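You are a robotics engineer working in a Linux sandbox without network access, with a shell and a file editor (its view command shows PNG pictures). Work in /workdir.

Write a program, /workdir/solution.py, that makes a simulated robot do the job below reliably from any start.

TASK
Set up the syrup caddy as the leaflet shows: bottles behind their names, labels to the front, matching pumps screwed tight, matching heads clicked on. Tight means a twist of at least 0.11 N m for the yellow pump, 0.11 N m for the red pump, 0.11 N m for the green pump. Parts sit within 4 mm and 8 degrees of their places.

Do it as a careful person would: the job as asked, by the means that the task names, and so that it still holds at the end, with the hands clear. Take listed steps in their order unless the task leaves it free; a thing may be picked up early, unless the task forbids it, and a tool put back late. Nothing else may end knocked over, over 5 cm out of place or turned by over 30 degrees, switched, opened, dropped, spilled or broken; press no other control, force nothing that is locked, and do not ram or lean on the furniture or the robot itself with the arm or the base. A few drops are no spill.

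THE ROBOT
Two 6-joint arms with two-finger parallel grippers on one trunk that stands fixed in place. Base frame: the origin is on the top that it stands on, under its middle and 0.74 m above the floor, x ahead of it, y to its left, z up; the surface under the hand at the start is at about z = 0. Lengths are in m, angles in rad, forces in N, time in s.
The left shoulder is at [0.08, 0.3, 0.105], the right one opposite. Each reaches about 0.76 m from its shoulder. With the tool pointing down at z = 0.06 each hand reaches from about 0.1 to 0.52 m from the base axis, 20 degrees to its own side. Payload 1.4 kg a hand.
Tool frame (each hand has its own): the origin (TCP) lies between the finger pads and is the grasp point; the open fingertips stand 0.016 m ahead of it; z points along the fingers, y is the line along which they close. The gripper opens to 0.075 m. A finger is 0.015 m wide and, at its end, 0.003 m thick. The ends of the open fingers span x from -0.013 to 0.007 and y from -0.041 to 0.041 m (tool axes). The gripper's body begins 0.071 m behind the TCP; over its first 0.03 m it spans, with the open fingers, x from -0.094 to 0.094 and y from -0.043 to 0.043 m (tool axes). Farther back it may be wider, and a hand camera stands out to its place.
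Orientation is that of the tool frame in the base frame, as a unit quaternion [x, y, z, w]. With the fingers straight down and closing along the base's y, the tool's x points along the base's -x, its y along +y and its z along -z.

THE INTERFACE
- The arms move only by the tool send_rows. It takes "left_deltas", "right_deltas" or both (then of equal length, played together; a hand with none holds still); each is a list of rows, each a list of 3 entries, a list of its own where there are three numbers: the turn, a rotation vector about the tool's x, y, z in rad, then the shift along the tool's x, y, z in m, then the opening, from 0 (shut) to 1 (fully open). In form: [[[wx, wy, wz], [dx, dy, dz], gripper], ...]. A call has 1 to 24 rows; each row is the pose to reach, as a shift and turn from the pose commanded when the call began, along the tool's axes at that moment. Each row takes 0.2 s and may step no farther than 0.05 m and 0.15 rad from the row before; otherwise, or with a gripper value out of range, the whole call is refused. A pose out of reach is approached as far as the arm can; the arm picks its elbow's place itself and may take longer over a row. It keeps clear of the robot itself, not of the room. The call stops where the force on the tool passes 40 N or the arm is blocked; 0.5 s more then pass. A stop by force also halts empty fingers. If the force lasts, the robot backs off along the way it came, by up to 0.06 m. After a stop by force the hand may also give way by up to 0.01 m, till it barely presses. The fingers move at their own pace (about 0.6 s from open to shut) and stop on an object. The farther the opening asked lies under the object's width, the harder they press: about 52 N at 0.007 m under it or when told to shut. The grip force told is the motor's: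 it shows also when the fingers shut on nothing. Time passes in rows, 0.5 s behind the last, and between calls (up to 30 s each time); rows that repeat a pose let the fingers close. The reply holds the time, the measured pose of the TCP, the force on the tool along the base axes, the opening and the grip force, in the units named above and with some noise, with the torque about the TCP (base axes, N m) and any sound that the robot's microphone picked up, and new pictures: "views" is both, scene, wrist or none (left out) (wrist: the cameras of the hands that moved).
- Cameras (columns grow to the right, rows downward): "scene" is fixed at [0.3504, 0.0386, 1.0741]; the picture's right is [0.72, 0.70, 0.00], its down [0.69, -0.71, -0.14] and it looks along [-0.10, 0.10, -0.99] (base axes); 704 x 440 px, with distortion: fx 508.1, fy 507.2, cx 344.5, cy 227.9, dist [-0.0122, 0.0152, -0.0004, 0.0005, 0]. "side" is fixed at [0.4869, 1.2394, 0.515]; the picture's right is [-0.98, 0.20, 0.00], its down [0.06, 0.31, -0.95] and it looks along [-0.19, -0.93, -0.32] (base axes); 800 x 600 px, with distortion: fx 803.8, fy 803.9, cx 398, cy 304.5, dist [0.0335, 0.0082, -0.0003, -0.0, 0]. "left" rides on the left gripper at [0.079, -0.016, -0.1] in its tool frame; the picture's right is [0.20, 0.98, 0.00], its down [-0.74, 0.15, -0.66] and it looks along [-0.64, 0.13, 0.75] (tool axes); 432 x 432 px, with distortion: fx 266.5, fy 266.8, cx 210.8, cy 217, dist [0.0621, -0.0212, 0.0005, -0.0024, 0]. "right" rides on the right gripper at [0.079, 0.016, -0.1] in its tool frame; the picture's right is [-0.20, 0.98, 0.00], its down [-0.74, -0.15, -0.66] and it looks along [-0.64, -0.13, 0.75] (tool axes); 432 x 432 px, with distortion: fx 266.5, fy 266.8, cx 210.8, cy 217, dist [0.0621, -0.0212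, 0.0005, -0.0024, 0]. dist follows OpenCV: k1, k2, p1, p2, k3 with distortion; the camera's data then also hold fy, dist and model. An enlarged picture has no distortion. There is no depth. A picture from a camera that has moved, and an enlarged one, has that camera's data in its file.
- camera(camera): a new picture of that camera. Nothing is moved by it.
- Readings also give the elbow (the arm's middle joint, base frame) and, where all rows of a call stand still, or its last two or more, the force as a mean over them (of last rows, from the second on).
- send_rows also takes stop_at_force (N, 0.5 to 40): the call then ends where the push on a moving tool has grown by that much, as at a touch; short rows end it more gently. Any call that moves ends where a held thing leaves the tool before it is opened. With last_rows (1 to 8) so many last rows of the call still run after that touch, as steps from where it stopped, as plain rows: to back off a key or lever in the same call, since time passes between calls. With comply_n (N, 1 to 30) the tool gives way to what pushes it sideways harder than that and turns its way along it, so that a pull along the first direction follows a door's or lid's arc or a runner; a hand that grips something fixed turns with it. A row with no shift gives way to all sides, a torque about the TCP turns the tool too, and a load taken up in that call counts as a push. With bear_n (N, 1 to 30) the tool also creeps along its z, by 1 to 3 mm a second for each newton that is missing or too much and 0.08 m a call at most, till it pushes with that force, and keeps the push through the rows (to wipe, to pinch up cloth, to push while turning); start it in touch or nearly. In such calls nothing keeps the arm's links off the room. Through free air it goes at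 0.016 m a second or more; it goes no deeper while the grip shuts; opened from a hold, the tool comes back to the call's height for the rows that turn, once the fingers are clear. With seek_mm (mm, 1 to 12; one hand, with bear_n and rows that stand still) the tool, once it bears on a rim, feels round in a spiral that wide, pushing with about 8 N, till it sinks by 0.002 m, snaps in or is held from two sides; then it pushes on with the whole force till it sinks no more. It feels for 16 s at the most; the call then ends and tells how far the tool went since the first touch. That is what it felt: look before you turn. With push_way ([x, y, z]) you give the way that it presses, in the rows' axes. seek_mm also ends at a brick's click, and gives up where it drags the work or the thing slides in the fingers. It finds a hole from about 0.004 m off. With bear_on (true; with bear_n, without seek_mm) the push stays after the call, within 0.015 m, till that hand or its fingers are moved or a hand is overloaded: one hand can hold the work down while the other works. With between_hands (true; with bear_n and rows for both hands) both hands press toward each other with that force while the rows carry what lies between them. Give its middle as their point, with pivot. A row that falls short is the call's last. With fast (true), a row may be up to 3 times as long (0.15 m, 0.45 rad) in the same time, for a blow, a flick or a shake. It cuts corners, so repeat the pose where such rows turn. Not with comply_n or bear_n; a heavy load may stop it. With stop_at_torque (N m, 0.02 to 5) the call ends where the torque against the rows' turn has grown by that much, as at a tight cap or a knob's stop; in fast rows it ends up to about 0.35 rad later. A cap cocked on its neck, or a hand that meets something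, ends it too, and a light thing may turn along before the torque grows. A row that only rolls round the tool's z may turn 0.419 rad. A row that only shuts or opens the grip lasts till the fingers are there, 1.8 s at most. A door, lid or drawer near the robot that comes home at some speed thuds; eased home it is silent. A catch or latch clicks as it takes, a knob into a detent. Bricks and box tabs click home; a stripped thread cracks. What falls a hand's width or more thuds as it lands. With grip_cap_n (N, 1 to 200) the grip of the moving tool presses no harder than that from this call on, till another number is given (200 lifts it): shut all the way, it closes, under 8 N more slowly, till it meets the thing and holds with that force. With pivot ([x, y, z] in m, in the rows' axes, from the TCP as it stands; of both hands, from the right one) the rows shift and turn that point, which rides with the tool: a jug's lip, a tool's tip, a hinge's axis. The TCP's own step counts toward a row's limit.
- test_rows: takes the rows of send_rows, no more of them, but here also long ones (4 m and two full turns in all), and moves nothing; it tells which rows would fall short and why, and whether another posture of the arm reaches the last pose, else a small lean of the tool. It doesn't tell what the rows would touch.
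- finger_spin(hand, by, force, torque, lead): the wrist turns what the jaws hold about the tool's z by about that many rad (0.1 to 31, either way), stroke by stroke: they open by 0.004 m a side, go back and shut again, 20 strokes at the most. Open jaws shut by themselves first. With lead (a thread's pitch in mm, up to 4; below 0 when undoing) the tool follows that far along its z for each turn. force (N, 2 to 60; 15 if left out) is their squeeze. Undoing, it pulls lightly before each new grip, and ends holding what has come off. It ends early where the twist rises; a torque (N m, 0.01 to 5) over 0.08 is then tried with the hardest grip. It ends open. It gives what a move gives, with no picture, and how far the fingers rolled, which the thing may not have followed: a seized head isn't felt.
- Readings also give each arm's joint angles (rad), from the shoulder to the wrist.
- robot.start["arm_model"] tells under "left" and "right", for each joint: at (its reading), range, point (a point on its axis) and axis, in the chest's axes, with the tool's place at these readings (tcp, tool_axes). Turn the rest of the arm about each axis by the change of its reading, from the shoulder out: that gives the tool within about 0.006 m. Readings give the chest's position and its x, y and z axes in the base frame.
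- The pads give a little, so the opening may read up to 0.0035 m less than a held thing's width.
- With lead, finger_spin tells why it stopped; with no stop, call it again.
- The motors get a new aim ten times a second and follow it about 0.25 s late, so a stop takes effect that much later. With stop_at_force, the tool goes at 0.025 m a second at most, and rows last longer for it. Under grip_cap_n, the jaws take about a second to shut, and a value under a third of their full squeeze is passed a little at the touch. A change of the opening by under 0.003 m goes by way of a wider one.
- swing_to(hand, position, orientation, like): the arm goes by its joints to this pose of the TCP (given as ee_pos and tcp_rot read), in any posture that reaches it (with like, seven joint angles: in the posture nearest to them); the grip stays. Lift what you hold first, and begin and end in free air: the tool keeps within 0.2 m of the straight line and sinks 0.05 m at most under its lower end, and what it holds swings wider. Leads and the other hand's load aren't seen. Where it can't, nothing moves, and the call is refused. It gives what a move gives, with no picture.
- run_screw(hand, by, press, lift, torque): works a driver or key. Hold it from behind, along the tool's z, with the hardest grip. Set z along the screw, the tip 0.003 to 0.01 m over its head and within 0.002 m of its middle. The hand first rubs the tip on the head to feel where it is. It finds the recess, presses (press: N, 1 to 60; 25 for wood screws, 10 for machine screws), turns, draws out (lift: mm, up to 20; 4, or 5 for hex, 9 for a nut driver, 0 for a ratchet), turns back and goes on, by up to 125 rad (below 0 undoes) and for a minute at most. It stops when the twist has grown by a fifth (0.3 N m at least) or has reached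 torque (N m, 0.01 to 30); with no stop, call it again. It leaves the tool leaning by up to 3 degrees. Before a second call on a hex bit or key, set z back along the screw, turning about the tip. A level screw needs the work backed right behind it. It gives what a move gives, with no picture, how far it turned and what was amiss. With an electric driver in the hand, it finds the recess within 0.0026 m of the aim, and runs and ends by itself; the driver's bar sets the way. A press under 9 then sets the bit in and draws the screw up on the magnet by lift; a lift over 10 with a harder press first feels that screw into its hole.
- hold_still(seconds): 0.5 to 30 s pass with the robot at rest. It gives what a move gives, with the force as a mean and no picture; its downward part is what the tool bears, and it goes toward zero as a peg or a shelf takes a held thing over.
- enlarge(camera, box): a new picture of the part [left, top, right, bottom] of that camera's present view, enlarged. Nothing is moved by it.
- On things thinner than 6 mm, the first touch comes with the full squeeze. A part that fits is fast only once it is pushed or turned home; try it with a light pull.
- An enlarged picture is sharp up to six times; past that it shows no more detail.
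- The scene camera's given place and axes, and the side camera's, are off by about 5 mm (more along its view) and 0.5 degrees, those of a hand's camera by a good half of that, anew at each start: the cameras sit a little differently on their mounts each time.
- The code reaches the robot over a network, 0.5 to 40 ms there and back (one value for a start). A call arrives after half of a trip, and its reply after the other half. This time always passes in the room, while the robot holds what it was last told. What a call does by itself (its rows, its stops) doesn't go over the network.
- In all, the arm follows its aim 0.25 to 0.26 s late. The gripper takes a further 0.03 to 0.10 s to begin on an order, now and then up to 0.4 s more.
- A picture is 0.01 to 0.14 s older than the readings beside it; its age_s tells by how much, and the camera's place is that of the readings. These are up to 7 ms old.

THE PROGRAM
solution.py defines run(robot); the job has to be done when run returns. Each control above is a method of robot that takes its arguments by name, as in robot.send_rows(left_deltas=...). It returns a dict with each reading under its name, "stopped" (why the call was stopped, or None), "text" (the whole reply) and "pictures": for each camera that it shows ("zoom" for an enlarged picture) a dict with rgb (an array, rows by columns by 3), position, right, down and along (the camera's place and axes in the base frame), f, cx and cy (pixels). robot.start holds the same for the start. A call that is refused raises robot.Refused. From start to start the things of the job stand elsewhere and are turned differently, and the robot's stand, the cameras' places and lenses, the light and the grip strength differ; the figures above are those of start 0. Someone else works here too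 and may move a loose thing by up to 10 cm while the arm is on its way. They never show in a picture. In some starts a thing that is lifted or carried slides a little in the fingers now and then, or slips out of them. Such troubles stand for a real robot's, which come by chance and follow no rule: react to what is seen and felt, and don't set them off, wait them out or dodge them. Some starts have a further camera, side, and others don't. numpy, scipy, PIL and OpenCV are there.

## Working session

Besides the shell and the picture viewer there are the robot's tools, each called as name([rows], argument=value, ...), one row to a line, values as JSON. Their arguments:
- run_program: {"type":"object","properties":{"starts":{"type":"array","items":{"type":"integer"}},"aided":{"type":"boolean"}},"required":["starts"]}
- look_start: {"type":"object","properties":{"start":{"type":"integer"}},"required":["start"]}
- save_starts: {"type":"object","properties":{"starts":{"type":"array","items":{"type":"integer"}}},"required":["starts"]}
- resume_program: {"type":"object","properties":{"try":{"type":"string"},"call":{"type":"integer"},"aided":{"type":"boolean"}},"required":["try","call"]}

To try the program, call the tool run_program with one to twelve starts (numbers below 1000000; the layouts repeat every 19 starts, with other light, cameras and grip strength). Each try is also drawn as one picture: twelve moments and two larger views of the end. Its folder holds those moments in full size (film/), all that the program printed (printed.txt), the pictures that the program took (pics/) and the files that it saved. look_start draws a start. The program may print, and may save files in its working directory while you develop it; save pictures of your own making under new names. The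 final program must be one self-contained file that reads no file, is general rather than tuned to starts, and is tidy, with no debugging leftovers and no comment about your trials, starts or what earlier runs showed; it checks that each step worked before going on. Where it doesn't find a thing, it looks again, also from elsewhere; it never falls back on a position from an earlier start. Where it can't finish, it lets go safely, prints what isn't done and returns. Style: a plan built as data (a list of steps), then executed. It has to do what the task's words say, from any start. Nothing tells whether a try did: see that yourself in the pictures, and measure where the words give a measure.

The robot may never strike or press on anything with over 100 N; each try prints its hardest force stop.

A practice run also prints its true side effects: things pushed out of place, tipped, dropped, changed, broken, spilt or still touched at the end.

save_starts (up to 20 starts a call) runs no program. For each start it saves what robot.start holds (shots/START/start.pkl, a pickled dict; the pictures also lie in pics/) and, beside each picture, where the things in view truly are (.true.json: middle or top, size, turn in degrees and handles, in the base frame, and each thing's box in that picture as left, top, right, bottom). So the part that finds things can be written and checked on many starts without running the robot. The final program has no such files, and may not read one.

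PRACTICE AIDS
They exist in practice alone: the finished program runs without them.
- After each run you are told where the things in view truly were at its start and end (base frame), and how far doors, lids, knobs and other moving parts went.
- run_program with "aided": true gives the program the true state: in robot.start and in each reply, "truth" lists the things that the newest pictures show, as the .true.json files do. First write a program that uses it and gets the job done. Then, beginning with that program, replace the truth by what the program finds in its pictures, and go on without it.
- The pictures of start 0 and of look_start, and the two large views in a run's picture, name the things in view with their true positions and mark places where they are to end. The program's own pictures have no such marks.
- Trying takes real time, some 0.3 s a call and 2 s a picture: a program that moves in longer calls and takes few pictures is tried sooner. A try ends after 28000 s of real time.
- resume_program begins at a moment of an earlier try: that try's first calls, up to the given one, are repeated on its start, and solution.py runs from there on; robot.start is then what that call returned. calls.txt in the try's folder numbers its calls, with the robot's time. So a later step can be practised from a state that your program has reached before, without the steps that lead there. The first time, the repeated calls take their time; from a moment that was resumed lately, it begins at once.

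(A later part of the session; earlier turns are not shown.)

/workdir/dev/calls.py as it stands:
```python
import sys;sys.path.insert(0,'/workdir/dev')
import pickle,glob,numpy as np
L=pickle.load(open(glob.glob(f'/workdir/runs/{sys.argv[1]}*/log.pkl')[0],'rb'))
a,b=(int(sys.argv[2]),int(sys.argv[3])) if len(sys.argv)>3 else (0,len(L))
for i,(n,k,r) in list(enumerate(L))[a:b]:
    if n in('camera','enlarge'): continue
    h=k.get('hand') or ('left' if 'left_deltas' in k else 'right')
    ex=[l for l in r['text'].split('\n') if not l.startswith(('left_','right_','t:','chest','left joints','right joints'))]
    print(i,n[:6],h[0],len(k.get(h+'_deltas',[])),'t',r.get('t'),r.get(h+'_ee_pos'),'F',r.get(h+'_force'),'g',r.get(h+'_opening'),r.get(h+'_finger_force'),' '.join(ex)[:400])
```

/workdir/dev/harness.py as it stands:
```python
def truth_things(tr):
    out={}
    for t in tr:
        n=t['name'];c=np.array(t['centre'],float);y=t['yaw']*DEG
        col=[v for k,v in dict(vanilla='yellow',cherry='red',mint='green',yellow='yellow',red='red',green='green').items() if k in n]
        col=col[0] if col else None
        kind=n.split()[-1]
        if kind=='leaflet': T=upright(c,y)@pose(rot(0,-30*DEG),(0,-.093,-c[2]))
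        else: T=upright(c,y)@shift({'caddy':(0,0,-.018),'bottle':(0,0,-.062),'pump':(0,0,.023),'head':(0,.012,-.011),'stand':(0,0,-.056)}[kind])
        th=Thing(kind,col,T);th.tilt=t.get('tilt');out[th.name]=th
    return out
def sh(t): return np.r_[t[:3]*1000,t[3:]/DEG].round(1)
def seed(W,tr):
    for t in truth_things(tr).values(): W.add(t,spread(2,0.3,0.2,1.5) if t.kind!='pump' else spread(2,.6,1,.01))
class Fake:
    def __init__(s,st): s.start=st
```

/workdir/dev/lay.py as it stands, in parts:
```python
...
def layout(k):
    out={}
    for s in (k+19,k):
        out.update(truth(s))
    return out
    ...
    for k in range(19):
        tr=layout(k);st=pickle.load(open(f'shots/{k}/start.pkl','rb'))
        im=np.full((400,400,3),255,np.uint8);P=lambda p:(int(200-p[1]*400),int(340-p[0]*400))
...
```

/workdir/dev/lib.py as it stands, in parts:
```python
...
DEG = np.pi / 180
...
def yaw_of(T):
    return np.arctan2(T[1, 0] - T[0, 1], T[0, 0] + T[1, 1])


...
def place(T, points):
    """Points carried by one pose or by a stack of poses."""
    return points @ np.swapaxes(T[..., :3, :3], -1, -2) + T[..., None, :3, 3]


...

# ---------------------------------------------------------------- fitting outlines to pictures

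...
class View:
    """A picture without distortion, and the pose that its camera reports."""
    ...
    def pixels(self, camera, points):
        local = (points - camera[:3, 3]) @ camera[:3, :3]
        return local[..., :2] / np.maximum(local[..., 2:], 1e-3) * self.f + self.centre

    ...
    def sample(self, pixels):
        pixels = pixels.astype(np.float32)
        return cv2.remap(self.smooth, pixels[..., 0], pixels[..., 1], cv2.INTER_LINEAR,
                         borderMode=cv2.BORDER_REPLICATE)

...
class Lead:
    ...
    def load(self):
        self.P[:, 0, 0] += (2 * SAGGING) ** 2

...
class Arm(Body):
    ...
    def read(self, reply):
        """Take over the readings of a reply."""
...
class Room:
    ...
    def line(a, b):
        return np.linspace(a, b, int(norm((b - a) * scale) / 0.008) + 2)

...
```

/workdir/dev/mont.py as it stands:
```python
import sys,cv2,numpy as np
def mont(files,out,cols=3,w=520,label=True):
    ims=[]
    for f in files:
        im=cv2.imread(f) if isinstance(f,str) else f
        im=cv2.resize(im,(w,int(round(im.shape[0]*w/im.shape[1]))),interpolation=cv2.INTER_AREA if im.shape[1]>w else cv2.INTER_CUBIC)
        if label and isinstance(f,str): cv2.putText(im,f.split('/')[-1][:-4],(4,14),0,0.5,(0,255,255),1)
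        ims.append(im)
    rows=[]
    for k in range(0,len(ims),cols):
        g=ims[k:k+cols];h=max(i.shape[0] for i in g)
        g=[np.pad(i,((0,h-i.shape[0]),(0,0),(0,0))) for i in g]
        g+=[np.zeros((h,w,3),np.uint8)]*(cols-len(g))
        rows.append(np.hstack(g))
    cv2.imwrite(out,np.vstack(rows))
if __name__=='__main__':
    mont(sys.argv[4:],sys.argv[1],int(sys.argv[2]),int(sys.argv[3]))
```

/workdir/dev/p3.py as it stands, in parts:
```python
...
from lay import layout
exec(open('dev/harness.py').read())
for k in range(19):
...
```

View /workdir/dev/m.png

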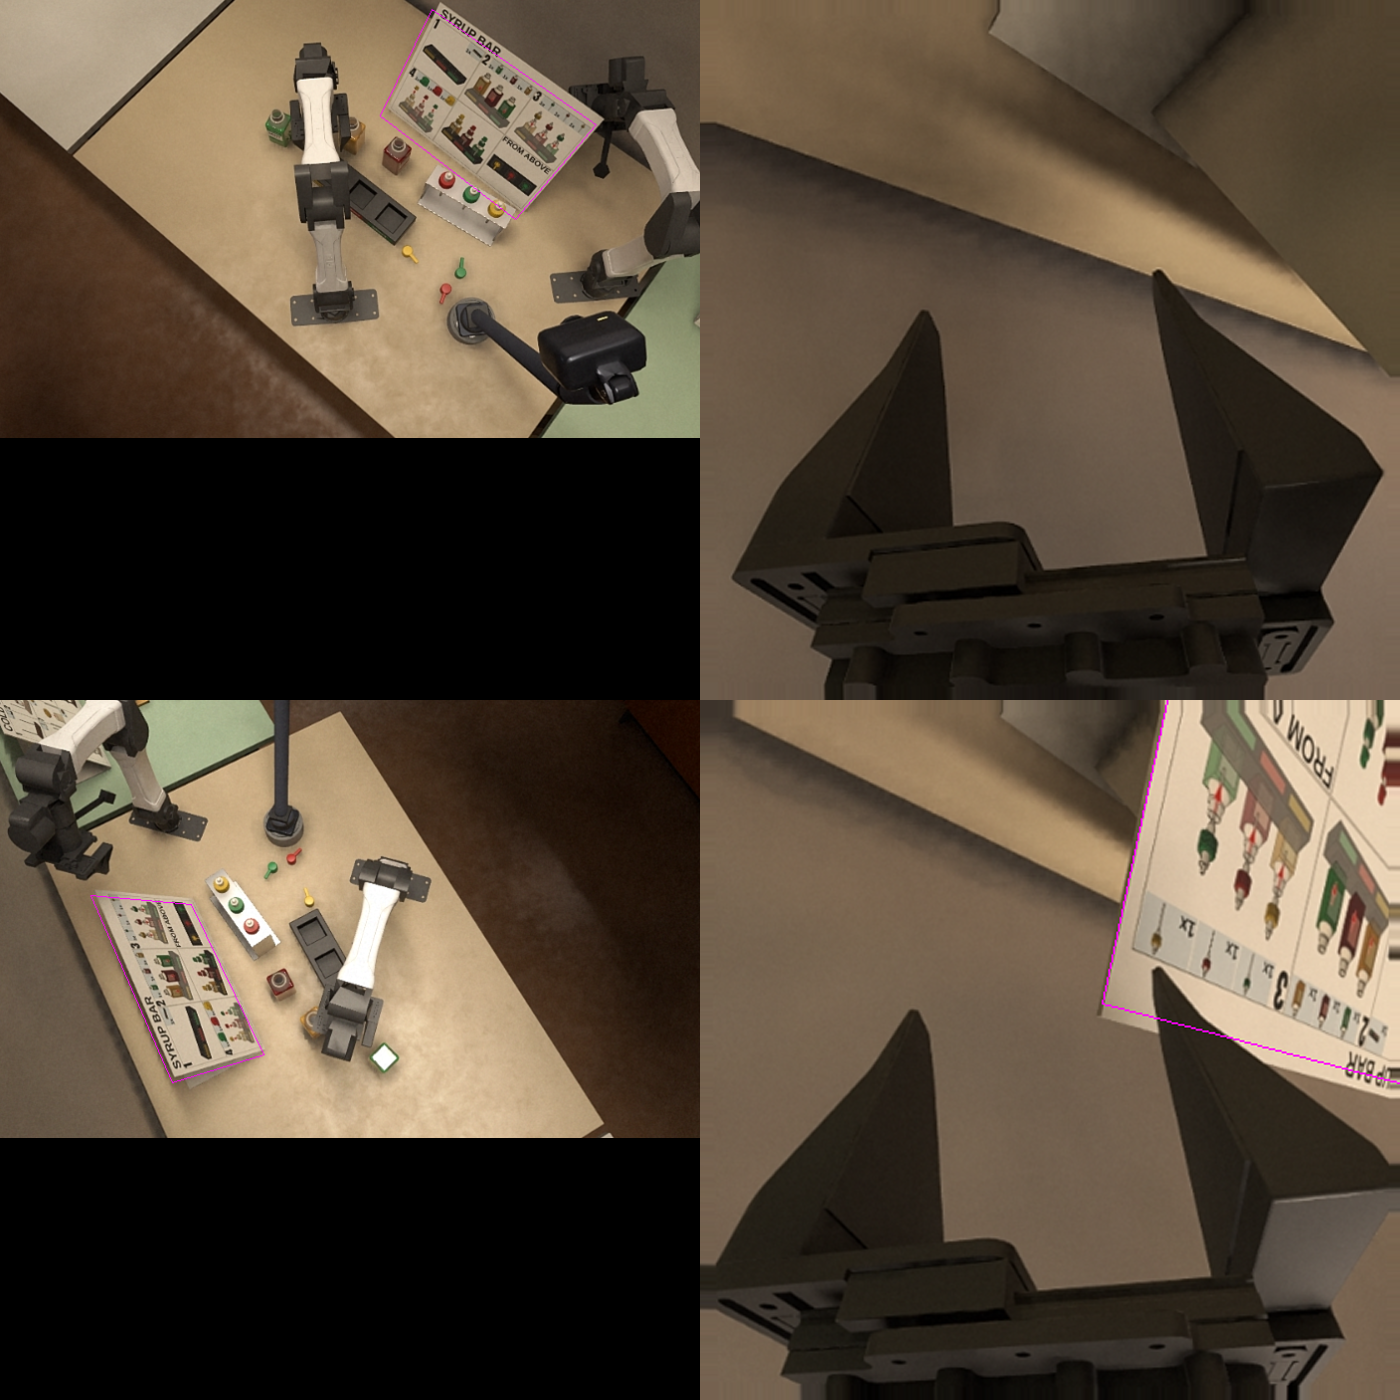

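run_program(starts=[2,6], aided=true)

```text
start 2: the program ran to its end; ended at 921 s after 582 calls; force stops 0; side effects: none; picture: runs/018_start2/film.png
truly, at the start (base frame, m): small vanilla bottle middle [0.379, 0.367, 0.062], turned -47.0 degrees; small cherry bottle middle [0.438, 0.103, 0.062], turned 100.0 degrees; small mint bottle middle [0.541, 0.237, 0.062], turned 51.0 degrees; yellow pump middle [0.294, -0.071, 0.089], turned -164.0 degrees; yellow pump head middle [0.121, 0.098, 0.011], turned -131.0 degrees; red pump middle [0.413, -0.036, 0.089], turned -164.0 degrees; red pump head middle [0.158, 0.008, 0.011], turned 80.0 degrees; green pump middle [0.354, -0.054, 0.089], turned -164.0 degrees; green pump head middle [0.108, -0.056, 0.011], turned -107.0 degrees; syrup caddy middle [0.315, 0.145, 0.018], turned -135.0 degrees; pump stand middle [0.354, -0.054, 0.056], turned -164.0 degrees; syrup leaflet middle [0.566, -0.127, 0.133], turned -136.0 degrees
truly, at the end (base frame, m): small vanilla bottle middle [0.378, 0.208, 0.071], turned -137.0 degrees; small cherry bottle middle [0.315, 0.145, 0.071], turned -137.0 degrees; small mint bottle middle [0.251, 0.081, 0.071], turned -137.0 degrees; yellow pump middle [0.378, 0.208, 0.096], turned -120.0 degrees; yellow pump head middle [0.37, 0.217, 0.165], turned -135.0 degrees; red pump middle [0.315, 0.145, 0.096], turned -152.0 degrees; red pump head middle [0.306, 0.153, 0.165], turned -135.0 degrees; green pump middle [0.251, 0.081, 0.096], turned -167.0 degrees; green pump head middle [0.243, 0.09, 0.165], turned -135.0 degrees
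Could not get the red head within reach: the right hand does not see the stand. 32
Could not screw the yellow pump tight: the left arm was stopped: stopped in row 19 (left hand): the held thing left the tool; the commanded pose is now the measured one. 267
Could not screw the yellow pump tight: the left arm was stopped: stopped in row 4 (left hand): the held thing left the tool; the commanded pose is now the measured one. 451
Could not click the yellow head on: the yellow head is not where it was thought to be. 482
  FOUND yellow head [183. 164.   0.] tilt 0 was [130.  90.  -0.] 493
The caddy is set up.

start 6: the program ran to its end; ended at 909 s after 586 calls; force stops 1, the hardest at 40 N; side effects: none; picture: runs/018_start6/film.png
truly, at the start (base frame, m): small vanilla bottle middle [0.378, 0.469, 0.062], turned 34.0 degrees; small cherry bottle middle [0.445, 0.194, 0.062], turned -154.0 degrees; small mint bottle middle [0.473, 0.304, 0.062], turned 44.0 degrees; yellow pump middle [0.278, 0.043, 0.089], turned -153.0 degrees; yellow pump head middle [0.132, 0.237, 0.011], turned -172.0 degrees; red pump middle [0.388, 0.099, 0.089], turned -153.0 degrees; red pump head middle [0.117, 0.089, 0.011], turned -122.0 degrees; green pump middle [0.333, 0.071, 0.089], turned -153.0 degrees; green pump head middle [0.189, -0.04, 0.011], turned -147.0 degrees; syrup caddy middle [0.279, 0.251, 0.018], turned -135.0 degrees; pump stand middle [0.333, 0.071, 0.056], turned -153.0 degrees; syrup leaflet middle [0.495, -0.065, 0.133], turned -139.0 degrees
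truly, at the end (base frame, m): small vanilla bottle middle [0.343, 0.315, 0.071], turned -137.0 degrees; small cherry bottle middle [0.278, 0.251, 0.071], turned -136.0 degrees; small mint bottle middle [0.216, 0.187, 0.071], turned -137.0 degrees; yellow pump middle [0.343, 0.315, 0.096], turned -109.0 degrees; yellow pump head middle [0.132, 0.237, 0.011], turned -172.0 degrees; red pump middle [0.278, 0.251, 0.096], turned -134.0 degrees; red pump head middle [0.27, 0.26, 0.165], turned -135.0 degrees; green pump middle [0.216, 0.187, 0.096], turned -151.0 degrees; green pump head middle [0.207, 0.196, 0.165], turned -135.0 degrees; syrup caddy middle [0.279, 0.251, 0.018], turned -135.0 degrees
Could not get the yellow head within reach: the right arm was stopped: stopped in row 14 (right hand): the force on the tool passed its limit at 40 N (the readings are from after the stop); the commanded pose is now the measured one. 33
Could not get the yellow head within reach: the right hand does not see the stand. 49
Could not get the yellow head within reach: the right arm fell short of a pose. 74
Could not click the yellow head on: the left arm fell short of a pose. 445
Could not click the red head on: the red head is not where it was thought to be. 464
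  FOUND red head [134. 165.   0.] tilt 0 was [126.  84.  -0.] 477
Could not click the yellow head on: no hand can take the yellow head to its place. 509
Could not click the yellow head on: the left arm fell short of a pose. 558
Could not click the yellow head on: the left arm fell short of a pose. 574
Not done: click the yellow head on.
```

```bash
cd /workdir; sed -n '1,32p' runs/018_start6/say.txt | cut -c1-170; python3 dev/calls.py 018_start6 24 36 | cut -c1-200; python3 dev/calls.py 018_start6 66 75 | cut -c1-260;  python3 dev/calls.py 018_start6 438 446 | cut -c1-260; echo; sed -n '1,16p' runs/018_start2/say.txt | cut -c1-150
```

```text
STEP clear the view 1
STEP find everything 5
STEP read the names on the caddy 17
 #20 [-4.1 1.6 5.7] yb64 rb61 gb88 c91 s74 f89 | 
 #23 [1 1 -0.4] yb93 rb73 gb77 c98 s72 f90 | 
 #26 [-0.2 -0.6 -0.5] yb85 rb78 gb54 yp100 rp95 gh0 c95 s87 f91 | 
 #29 [0.9 1.3 0 ] rb74 gb35 yp81 rp96 rh42 gp82 gh99 s83 f96 | c[0.89 0.89 0.89 0.89] d[0.1 0.3 0 0 0 -0.1] e[-0.2 0.1 -0.2 -180 ]
STEP get the yellow head within reach 30
TROUBLE the right arm was stopped: stopped in row 14 (right hand): the force on the tool passed its limit at 40 N (the readings are from after the stop); the commanded po
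STEP get the red head within reach 45
STEP get the green head within reach 45
STEP get the yellow head within reach 45
 #48 [5.3 -9.1 -14.2] yb38 rb72 gb58 yp96 rp97 gp92 c61 s77 f32 | 
TROUBLE the right hand does not see the stand
STEP get the yellow head within reach 62
 #65 [-0.6 -7 -12.5] yb76 rb96 gb47 yp81 rp91 gp95 c63 s72 f41 | 
 #68 [0.1 -0.3 1.2] yb79 rb66 gb66 yp94 yh100 rp92 rh100 gp96 gh92 c96 s86 f62 | 
 #71 [-2.1 2.7 0.6] yb33 rb83 gb83 yp93 rp98 gp96 c84 s81 f98 | 
TROUBLE the right arm fell short of a pose
STEP get the yellow head within reach 87
STEP stand the yellow bottle behind its name 87
 #90 [1.7 -0.4 -1.8] c99 f99 | yb[0.89 0.89 0.71 0.89] d[-0.2 -0 0.1 0.1 -0.1 0.9] e[0.6 0.7 0.2 0.8]
 #93 [0.6 -1.6 -0.2] c100 f98 | yb[0.73 0.76 0.74 0.74] d[-0.1 0 0 0 0 -0.1] e[0.5 0.7 0.2 0.7]
 #101 [-0.3 0.4 -0 ] c100 f95 | yb[0.83 0.83 0.84 0.84] d[0.3 -0 -0 -0.2 -0 -0 ] e[-0.8 0.4 0.3 1 ]
 #105 [-0 -0.2 -0.5] gb92 gp89 s100 f92 | yb[0.85 0.68 0.68 0.56] d[0.1 0 0 0 0 0.2] e[-1.3 -0.4 1.4 0.4] c[0.89 0.89 0.89 0.89] d[-0.1 0 -0 0 -0 -0.1] e[0.1 0.3 -0.2 -0.
 #111 [0.1 -0.9 0.1] gb75 gp93 s100 f86 | yb[0.85 0.68 0.68 0.85] d[0 -0 -0 -0 0 0.1] e[-0.3 0.3 1.9 0.8] c[0.89 0.89 0.89 0.89] d[-0.1 0 -0 0 0 -0 ] e[0.1 0.3 -0.3 -0.1]
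 #121 [0.6 0.1 -0.3] rb70 gb58 gp88 c89 s100 f96 | yb[0.84 0.87 0.87 0.84] d[-0.5 0 0.8 -0.3 0.3 -2.9] e[-0.2 1.1 0.6 -2.2]
STEP stand the red bottle behind its name 122
 #125 [-0.1 1.1 -1.2] yb100 gb79 c100 s68 f99 | rb[0.70 0.70 0.70 0.70] d[-0.1 0.2 0.1 -0 0 0.1] e[0.4 -0.6 0 -0.5]
 #128 [0.4 1.8 -0.7] gb82 c100 s99 f90 | rb[0.64 0.65 0.64] d[0 0.1 -0.1 0 -0 -0 ] e[0.5 -0.5 -0 -0.6]
 #133 [-0.4 -0.8 -0.8] gb86 c98 s97 f93 | rb[0.72 0.72 0.78 0.78] d[-0.6 -0.3 0 0 -0 -0.1] e[0.2 0.6 -0.5 -0.6]
 #136 [-0.5 0 0.4] yb50 gb91 s64 f93 | rb[0.57 0.59 0.55 0.59] d[0.1 -0 -0.1 -0 0 -0.1] e[0.6 -0.9 5.9 -0.2] c[0.97 0.98 0.98 0.98] d[0 -0.1 -0 0 -0 0.1] e[0.6 0.4 -0.2 -
24 send_r l 22 t 33.0 [0.2541, 0.3763, 0.1598] F [-0.6, 0.1, -1.4] g 0.075 0.0 
27 send_r r 5 t 35.3 [0.1383, -0.5011, 0.3254] F [0.6, 1.2, -1.1] g 0.075 0.1 
28 send_r l 10 t 37.8 [0.2761, 0.3294, 0.1062] F [0.2, 0.0, -0.1] g 0.075 0.0 
30 send_r l 24 t 44.1 [0.1428, 0.5005, 0.3173] F [-0.2, -0.9, -1.1] g 0.075 0.0 
31 send_r l 5 t 45.6 [0.1394, 0.5015, 0.3246] F [0.9, 0.1, -0.6] g 0.075 0.1 
32 send_r r 24 t 49.3 [0.355, -0.3536, 0.3339] F [1.1, 0.7, 1.4] g 0.0749 0.0 stops so far: 1, the hardest at 40 N stopped in row 14 (right hand): the force on the tool passed its limit at 40 N (the r
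33 send_r l 5 t 50.8 [0.1394, 0.5014, 0.3254] F [-0.4, 0.6, 0.3] g 0.075 0.0 stops so far: 1, the hardest at 40 N
34 send_r r 16 t 54.6 [0.1375, -0.5056, 0.3287] F [0.3, -0.3, 1.1] g 0.075 0.1 stops so far: 1, the hardest at 40 N
66 send_r r 13 t 86.7 [0.2888, -0.0543, 0.2243] F [-0.5, -1.1, -1.2] g 0.075 0.1 stops so far: 1, the hardest at 40 N
69 send_r r 21 t 91.9 [0.2856, -0.0602, 0.2419] F [-1.2, -1.1, -1.0] g 0.075 0.0 stops so far: 1, the hardest at 40 N
72 send_r r 21 t 96.6 [0.1355, 0.2272, 0.0768] F [-1.0, -1.8, -0.6] g 0.0441 0.1 right hand out of reach, approached as far as the arm can: row 17 (row 17: the arm would meet the robot's body; short by 0.007 m and 0.017 rad) stops so far: 1, the hardest at 40 
73 swing_ r 0 t 97.4 [0.1338, 0.2269, 0.0766] F [-0.8, -1.1, -0.6] g 0.0441 0.0 stops so far: 1, the hardest at 40 N
74 send_r r 8 t 99.5 [0.1311, 0.2268, 0.1196] F [-0.3, -0.5, -1.9] g 0.0441 0.1 stops so far: 1, the hardest at 40 N
438 send_r l 24 t 724.0 [0.2166, 0.1913, 0.139] F [0.1, 0.8, 0.3] g 0.0338 54.5 stops so far: 1, the hardest at 40 N stopped in row 19 (left hand): the torque grew by the amount asked; the commanded pose is now the measured one
439 send_r l 1 t 725.0 [0.2166, 0.1914, 0.139] F [0.4, 0.3, -0.2] g 0.0519 0.0 stops so far: 1, the hardest at 40 N
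442 send_r l 7 t 727.9 [0.2187, 0.191, 0.1781] F [-0.5, -0.2, -0.9] g 0.0519 0.0 stops so far: 1, the hardest at 40 N
443 send_r l 23 t 734.0 [0.1378, 0.2215, 0.0671] F [-0.4, -0.9, 0.7] g 0.0439 0.0 left hand out of reach, approached as far as the arm can: row 19 (row 19: the arm would meet the robot's body; short by 0.009 m and 0.052 rad) stops so far: 1, the hardest at 40 
444 swing_ l 0 t 734.8 [0.137, 0.2216, 0.0672] F [0.6, 1.3, -0.5] g 0.0439 0.0 stops so far: 1, the hardest at 40 N
445 send_r l 8 t 736.9 [0.1364, 0.2216, 0.118] F [0.3, -0.1, -1.0] g 0.0439 0.0 stops so far: 1, the hardest at 40 N

STEP clear the view 1
STEP find everything 5
STEP read the names on the caddy 15
 #18 [-5.3 6.2 1.6] yb73 rb86 gb82 rp89 gp37 c70 s75 f97 | 
 #21 [1.6 0.7 0.4] yb69 rb39 gb76 c92 f83 | 
 #25 [0.5 -0.1 1.4] rb74 gb68 yp89 yh100 rp91 rh100 gp94 gh100 c87 s71 f92 | 
STEP get the yellow head within reach 26
STEP get the red head within reach 26
 #31 [-3.4 -8.4 0.6] yb62 rb67 yp83 rp83 gp93 c59 s68 f54 | 
TROUBLE the right hand does not see the stand
STEP get the green head within reach 43
STEP get the red head within reach 43
 #46 [-0.5 0 2.5] yb64 rb56 gb29 yp91 rp98 gp94 c38 s66 f83 | 
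 #49 [1 2.3 -0.5] yb64 rb81 gb23 yp92 yh67 rp85 gp93 c94 s71 f77 | 
 #53 [-1 2 1] rb76 yp93 rp96 gp97 s52 f81 | 
 #56 [2.6 2.1 -0.3] yh95 gh100 c45 s100 f70 | rh[0.89 0.90 0.90] d[-0 0.2 0.1 0.1 -0 -0.5] e[-0.8 0.7 0.1 -0.5]
```

View /workdir/runs/018_start6/film.png

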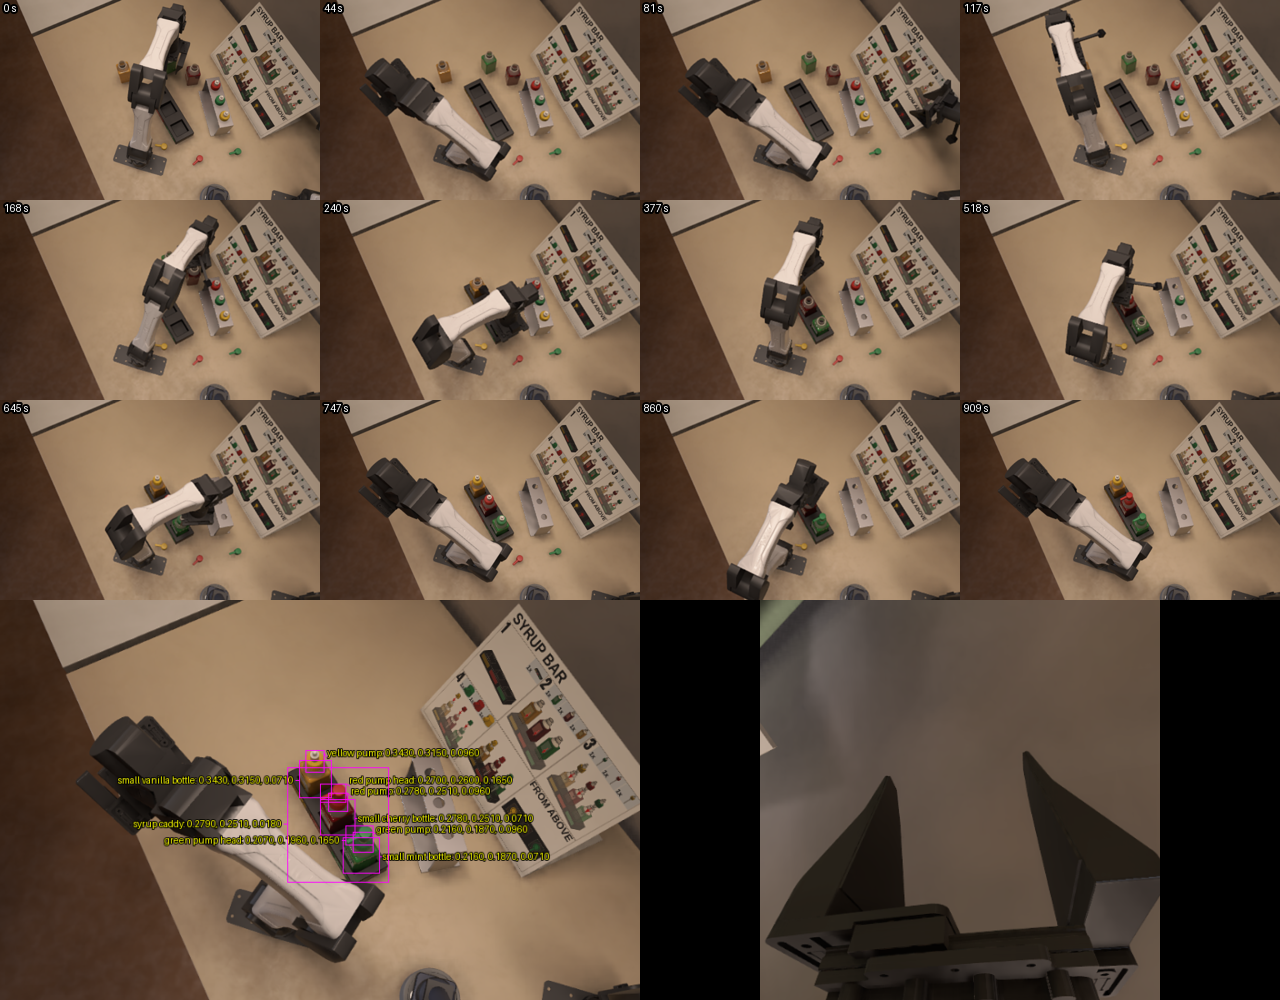

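```bash
cd /workdir; grep -n -A9 'STEP screw the yellow' runs/018_start2/say.txt | cut -c1-150 | head -36; python3 - <<'EOF'
import sys;sys.path.insert(0,'dev')
import pickle,numpy as np
L=pickle.load(open('runs/018_start2/log.pkl','rb'))
for i in range(256,268):
    n,k,r=L[i]
    if n=='send_rows': print(i,len(k['left_deltas']),r['left_ee_pos'],(np.array(r['left_joint angles'])[[0,1,3,4,5,6]]*57.3).round(),'F',r['left_force'],r['left_opening'],r['left_finger_force'],(r['stopped'] or '')[:18])
import glob
P=np.array([pickle.load(open(f,'rb'))['pictures']['scene']['position'] for f in glob.glob('shots/*/start.pkl')])
print(np.percentile(P,[0,10,50,90,100],axis=0).round(2))
EOF
cat > dev/t.py <<'EOF'
import sys,pickle,time,os;os.chdir('/workdir');sys.path.insert(0,'dev')
from lib import *
from lay import layout
from mont import mont
exec(open('dev/harness.py').read())
ims=[];out=[]
for k in range(19):
    T=truth_things(layout(k).values());C=T['caddy'].at;Lf=inv(C)@T['leaflet'].at
    out.append('%d: leaf %.0f %.0f %.0f bases %s'%(k,Lf[0,3]*1000,Lf[1,3]*1000,yaw_of(Lf)/DEG,(place(inv(C),np.array([[.06,.3,0],[.06,-.3,0]]))[:,:2]*1000).round().astype(int).tolist()))
    if k in(0,1,2,6,13,5):
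        v=View(pickle.load(open(f'shots/{k}/start.pkl','rb'))['pictures']['scene'])
        y,x=np.mgrid[.9:-.4:-.0025,-.8:.8:.0025];im=v.sample(v.pixels(v.told,place(C,np.stack([x,y,0*x],-1).reshape(-1,3))).reshape(*x.shape,2))
        im=np.ascontiguousarray((255*(im/255)**.7).astype(np.uint8)[...,::-1])
        for yy in np.arange(.3,.9,.1): r=int((.9-yy)/.0025);cv2.line(im,(0,r),(40,r),(0,255,255));cv2.putText(im,'%.1f'%yy,(42,r+4),0,.4,(0,255,255))
        ims.append(im)
print('; '.join(out));mont(ims,'dev/m.png',3,520)
EOF
python3 dev/t.py
```

```text
53:STEP screw the yellow pump tight 213
54- #215 [-0.3 -1.3 0.2] yb72 rb84 c87 f99 | yp[0.88 0.89 0.89 0.89] d[-0 0.1 -0.1 0 -0.1 -0 ] e[0.1 1.5 -0.2 -17.6]
55- #218 [0.1 0.2 -0.1] yb70 rb77 c92 f97 | yp[0.90 0.90 0.90 0.91] d[0.1 0.1 0.2 0.1 -0.2 -0 ] e[0.1 1.3 -0 -17.7]
56- stroke False False 179 116.0 8
57- #230 [0.1 -1 0 ] yb73 rb89 c90 f97 | yp[0.91 0.91 0.91 0.91] d[0.1 -0.1 0.1 -0 -0.1 -0 ] e[0.9 0.5 0.7 162.3]
58- stroke False False 179 114.6 8
59- #241 [0.3 -0.8 0.1] yb69 rb75 c90 f97 | yp[0.91 0.91 0.91 0.91] d[-0 -0.1 0 -0 -0.1 -0 ] e[0.8 0.6 0.2 -18.7]
60- stroke False False 179 113.1 8
61- #253 [0.1 -0.6 0.2] yb69 rb77 c91 f97 | yp[0.90 0.90 0.90 0.90] d[-0 -0 -0.1 0.1 0.1 -0 ] e[0.7 0.7 0.6 160.2]
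62- stroke False False 178 111.5 8
--
105:STEP screw the yellow pump tight 438
106- #440 [-0.5 -1.4 -0.4] yb71 rb75 rp75 c88 f99 | yp[0.84 0.86 0.86 0.87] d[-0.1 0.3 -0.1 0 -0.1 -0 ] e[-0.3 0.4 0.1 -18.2]
107- #443 [0.2 0.1 0.4] yb74 rb71 rp96 c79 f97 | yp[0.90 0.90 0.90 0.90] d[-0.1 0.1 -0.1 -0 -0.2 0 ] e[-0.2 0.5 -0.1 -18.2]
108-TROUBLE the left arm was stopped: stopped in row 4 (left hand): the held thing left the tool; the commanded pose is now the measured one
109:STEP screw the yellow pump tight 461
110- #463 [-0.3 0.4 0.1] yb79 rb43 rp84 c88 f99 | yp[0.69 0.86 0.86 0.86] d[-1.1 -0.6 -0.1 0.2 -0.2 -0 ] e[0.2 -0.3 -0.2 -19.2]
111- #466 [0.3 0.2 -0 ] yb62 rb58 rp98 c80 f97 | yp[0.92 0.92 0.93 0.93] d[-0 -0.1 0 0.1 0.1 0 ] e[0.2 -0.1 -0.1 -19.2]
112- stroke True True 18 109.5 8
113- #475 [0.1 -0.1 0.1] yb66 rb67 rp83 c80 f97 | yp[0.90 0.90 0.90 0.90] d[0.5 0.1 -0.7 -0.1 0.1 -0 ] e[-0 1.3 -0.3 -16.3]
114-STEP click the yellow head on 477
115- #479 [-1.1 0.7 -0.1] rb17 gb29 gh100 c65 s95 f60 | yh[0.00 0.00 0.00 0.00] d[-0 -0 -0 -0 0 -0] e[-53 -73.9 -0.1 2.6]
116- #481 [-0.1 0.2 0.1] rb17 gb29 gh100 c64 s95 f61 | yh[0.00 0.00 0.00 0.00] d[-0 0 0 -0 0 -0] e[-53 -73.9 -0.1 2.6]
117-TROUBLE the yellow head is not where it was thought to be
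118-STEP get the yellow head within reach 493
256 24 [0.3801, 0.2112, 0.1367] [ 18.  17.  82.  79.  83. -50.] F [0.2, -1.8, 4.7] 0.034 19.2 
257 11 [0.3793, 0.2101, 0.136] [ 19.  15.  84.  83.  81. -88.] F [1.2, -1.7, 0.5] 0.034 19.1 
258 1 [0.3775, 0.2106, 0.1343] [ 19.  15.  84.  83.  81. -89.] F [1.5, -0.1, 1.1] 0.052 0.0 
259 24 [0.3759, 0.2083, 0.1366] [13. 16. 82. 79. 95. 51.] F [0.2, -0.3, -0.3] 0.052 0.1 
260 10 [0.3764, 0.2079, 0.1377] [12. 15. 84. 83. 97. 84.] F [1.1, 0.3, 0.2] 0.052 0.1 
263 5 [0.3761, 0.2084, 0.137] [12. 15. 84. 83. 97. 84.] F [2.0, -0.7, 0.0] 0.052 0.1 
264 1 [0.3762, 0.2086, 0.1369] [12. 15. 84. 83. 97. 84.] F [1.1, -1.7, 0.0] 0.0336 49.9 
265 24 [0.3799, 0.2107, 0.1366] [13. 17. 82. 76. 94. 35.] F [-1.2, -0.1, 1.8] 0.0332 48.0 
266 24 [0.3949, 0.2069, 0.1368] [16. 17. 81. 72. 88. -7.] F [0.5, -0.9, -0.3] 0.0 34.6 stopped in row 19 
267 8 [0.3926, 0.2074, 0.1872] [15. 20. 65. 85. 88. -7.] F [-2.5, 1.4, -2.1] 0.0 34.8 
[[-0.2  -0.52  0.98]
 [-0.12 -0.02  1.04]
 [ 0.13  0.26  1.1 ]
 [ 0.48  0.43  1.41]
 [ 0.6   0.56  1.46]]
0: leaf -2 262 -6 bases [[21, -289], [445, 135]]; 1: leaf 19 288 0 bases [[-494, 185], [-70, -240]]; 2: leaf 13 277 -1 bases [[71, -290], [495, 134]]; 3: leaf 9 253 8 bases [[121, -240], [545, 185]]; 4: leaf -43 295 -3 bases [[121, -240], [545, 185]]; 5: leaf 55 280 -1 bases [[121, -240], [545, 185]]; 6: leaf 64 283 -4 bases [[120, -190], [544, 235]]; 7: leaf 18 239 -3 bases [[71, -290], [495, 134]]; 8: leaf -85 279 4 bases [[21, -240], [445, 185]]; 9: leaf 33 273 3 bases [[121, -240], [545, 185]]; 10: leaf 40 269 -4 bases [[71, -290], [495, 134]]; 11: leaf -1 271 4 bases [[71, -290], [495, 134]]; 12: leaf 112 277 3 bases [[71, -290], [495, 134]]; 13: leaf 109 227 -1 bases [[121, -240], [545, 185]]; 14: leaf 9 276 1 bases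 [[120, -290], [544, 134]]; 15: leaf 13 273 -2 bases [[21, -289], [445, 135]]; 16: leaf -1 275 4 bases [[70, -240], [494, 185]]; 17: leaf 2 261 -2 bases [[121, -240], [545, 185]]; 18: leaf 41 256 2 bases [[121, -240], [545, 185]]
```

View /workdir/dev/m.png

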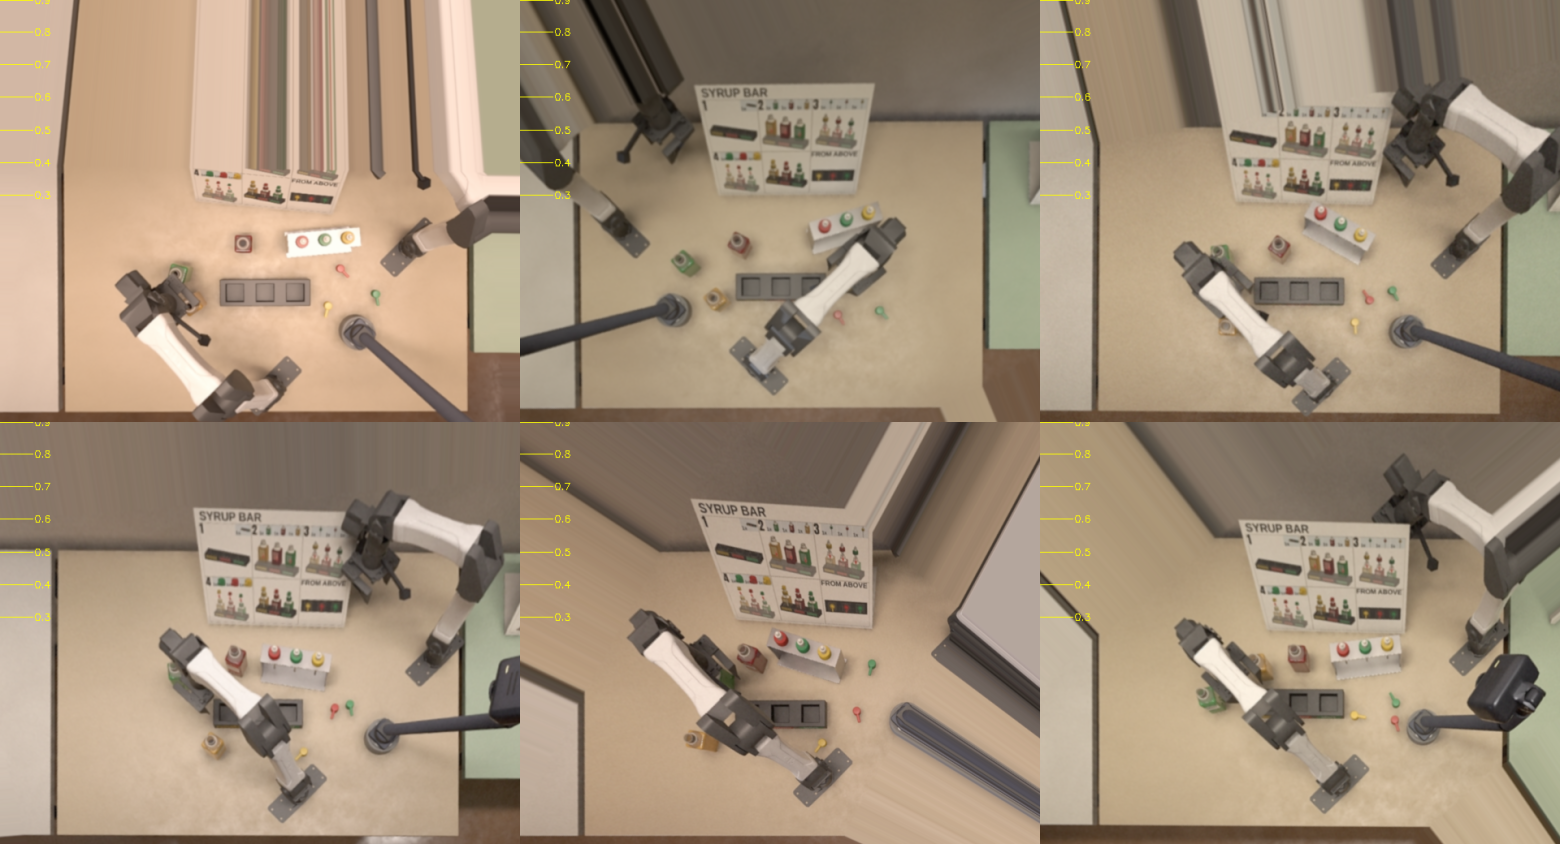

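```bash
cd /workdir; python3 - <<'EOF'
import sys;sys.path.insert(0,'dev')
import pickle,numpy as np
for run,rs in(('018_start2',[(253,267),(444,452),(467,474)]),):
  L=pickle.load(open(f'runs/{run}/log.pkl','rb'))
  for a,b in rs:
    for i in range(a,b):
        n,k,r=L[i]
        if n=='send_rows': print(i,len(k['left_deltas']),'t',r['t'],'cmd %.0f'%(k['left_deltas'][-1][0][2]*57.3),r['left_ee_pos'],'q6 %.1f'%(r['left_joint angles'][6]*57.3),'T',r['left_wrist_torque'],'F',r['left_force'],r['left_opening'],r['left_finger_force'],k.get('stop_at_torque'),(r['stopped'] or '')[:18])
        elif n=='camera': print([(t['yaw'],t['centre'][2]) for t in r['truth'] if t['name'] in('yellow pump','small vanilla bottle')])
    print()
EOF
grep -h stroke runs/018*/say.txt | tr '\n' ';'
```

```text
254 5 t 383.3 cmd -1 [0.3758, 0.2088, 0.138] q6 84.0 T [-0.01, 0.0, -0.01] F [1.6, -1.2, 1.1] 0.052 0.0 None 
255 1 t 385.0 cmd 0 [0.3762, 0.2088, 0.138] q6 84.6 T [-0.03, 0.06, 0.01] F [1.9, -1.4, 0.3] 0.034 19.2 None 
256 24 t 390.8 cmd 140 [0.3801, 0.2112, 0.1367] q6 -49.7 T [0.01, -0.1, 0.04] F [0.2, -1.8, 4.7] 0.034 19.2 0.15 
257 11 t 394.3 cmd 39 [0.3793, 0.2101, 0.136] q6 -87.6 T [0.05, 0.02, 0.19] F [1.2, -1.7, 0.5] 0.034 19.1 0.15 
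258 1 t 395.2 cmd -0 [0.3775, 0.2106, 0.1343] q6 -88.9 T [-0.03, -0.03, 0.02] F [1.5, -0.1, 1.1] 0.052 0.0 None 
259 24 t 400.8 cmd -145 [0.3759, 0.2083, 0.1366] q6 50.6 T [0.0, -0.03, -0.01] F [0.2, -0.3, -0.3] 0.052 0.1 None 
260 10 t 403.3 cmd -34 [0.3764, 0.2079, 0.1377] q6 84.3 T [-0.02, -0.02, -0.01] F [1.1, 0.3, 0.2] 0.052 0.1 None 
[(-138.0, 0.071), (-114.0, 0.096)]
263 5 t 405.2 cmd 1 [0.3761, 0.2084, 0.137] q6 84.2 T [-0.03, 0.01, 0.01] F [2.0, -0.7, 0.0] 0.052 0.1 None 
264 1 t 406.6 cmd 0 [0.3762, 0.2086, 0.1369] q6 84.2 T [-0.05, 0.03, -0.02] F [1.1, -1.7, 0.0] 0.0336 49.9 None 
265 24 t 413.2 cmd 55 [0.3799, 0.2107, 0.1366] q6 34.8 T [0.09, 0.02, 0.73] F [-1.2, -0.1, 1.8] 0.0332 48.0 0.25 
266 24 t 418.6 cmd 57 [0.3949, 0.2069, 0.1368] q6 -6.7 T [0.02, 0.01, -0.03] F [0.5, -0.9, -0.3] 0.0 34.6 0.25 stopped in row 19 

444 5 t 731.8 cmd 0 [0.3765, 0.2088, 0.1325] q6 91.6 T [0.06, 0.04, -0.01] F [-0.9, 0.2, -1.3] 0.0522 0.0 None 
445 5 t 733.3 cmd 0 [0.3765, 0.2077, 0.1331] q6 91.7 T [0.01, -0.03, -0.01] F [0.7, 0.0, -0.9] 0.0522 0.1 None 
446 5 t 734.8 cmd -0 [0.3763, 0.2079, 0.1346] q6 91.7 T [-0.01, 0.01, 0.0] F [-0.5, -0.1, -0.5] 0.0522 0.1 None 
447 5 t 736.4 cmd 0 [0.3764, 0.2077, 0.1357] q6 91.7 T [0.02, 0.0, 0.03] F [1.1, -0.5, -0.2] 0.0522 0.0 None 
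448 1 t 737.8 cmd -0 [0.376, 0.2077, 0.1356] q6 91.6 T [0.05, -0.05, -0.01] F [0.2, 0.7, -0.3] 0.0338 50.6 None 
449 24 t 745.2 cmd 55 [0.3854, 0.2135, 0.1358] q6 40.4 T [-0.07, -0.09, 0.4] F [-1.7, 1.4, -0.3] 0.0328 43.9 0.25 
450 24 t 746.9 cmd 57 [0.391, 0.2124, 0.1358] q6 31.6 T [0.03, 0.0, -0.03] F [0.5, 0.5, -0.2] 0.0 38.3 0.25 stopped in row 4 (
451 8 t 749.1 cmd -0 [0.3889, 0.213, 0.1881] q6 31.6 T [0.0, -0.02, 0.02] F [-0.2, -0.1, -1.3] 0.0 38.6 None 

467 5 t 764.0 cmd 0 [0.3763, 0.2079, 0.1344] q6 91.5 T [0.0, -0.02, 0.01] F [-0.5, 0.3, -0.8] 0.0516 0.0 None 
468 5 t 765.6 cmd 0 [0.3761, 0.2074, 0.1344] q6 91.5 T [-0.01, 0.0, -0.02] F [0.4, 0.0, 0.4] 0.0516 0.1 None 
469 5 t 767.1 cmd -0 [0.3762, 0.2076, 0.1346] q6 91.4 T [0.04, 0.0, -0.02] F [0.1, 0.0, 0.6] 0.0516 0.1 None 
470 5 t 768.7 cmd -0 [0.3761, 0.2074, 0.1348] q6 91.4 T [0.03, -0.02, 0.02] F [0.8, -0.6, -0.1] 0.0516 0.1 None 
471 1 t 770.1 cmd -0 [0.3762, 0.2076, 0.1349] q6 91.3 T [-0.01, 0.03, -0.01] F [1.1, -0.4, -0.8] 0.0338 50.2 None 
472 24 t 774.6 cmd 55 [0.3764, 0.2094, 0.1348] q6 73.1 T [-0.05, -0.03, 0.0] F [0.5, -0.1, 0.1] 0.0336 48.5 0.25 stopped in row 12 
473 1 t 775.5 cmd -0 [0.3765, 0.2096, 0.1348] q6 73.0 T [0.0, -0.03, 0.04] F [0.1, 0.6, 0.7] 0.0516 0.0 None 

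 stroke False False 179 116.0 8; stroke False False 179 114.6 8; stroke False False 179 113.1 8; stroke False False 178 111.5 8; stroke False False 209 115.3 1; stroke False False 209 113.7 1; stroke False False 209 111.6 1; stroke True True 95 109.8 0; stroke False False 210 116.0 0; stroke False False 209 114.3 1; stroke False False 209 112.5 0; stroke False True 93 110.9 0; stroke True True 10 110.1 1; stroke True True 18 109.5 8; stroke False False 209 115.5 0; stroke False False 209 113.9 0; stroke False False 209 112.1 0; stroke True True 95 110.2 0; stroke False False 210 116.1 0; stroke False False 210 114.2 0; stroke False False 209 112.6 0; stroke False True 88 110.9 0; stroke True True 13 110.3 1; stroke False False 210 115.6 0; stroke False False 210 113.9 0; stroke False False 209 112.8 0; stroke True True 94 110.2 1;
```

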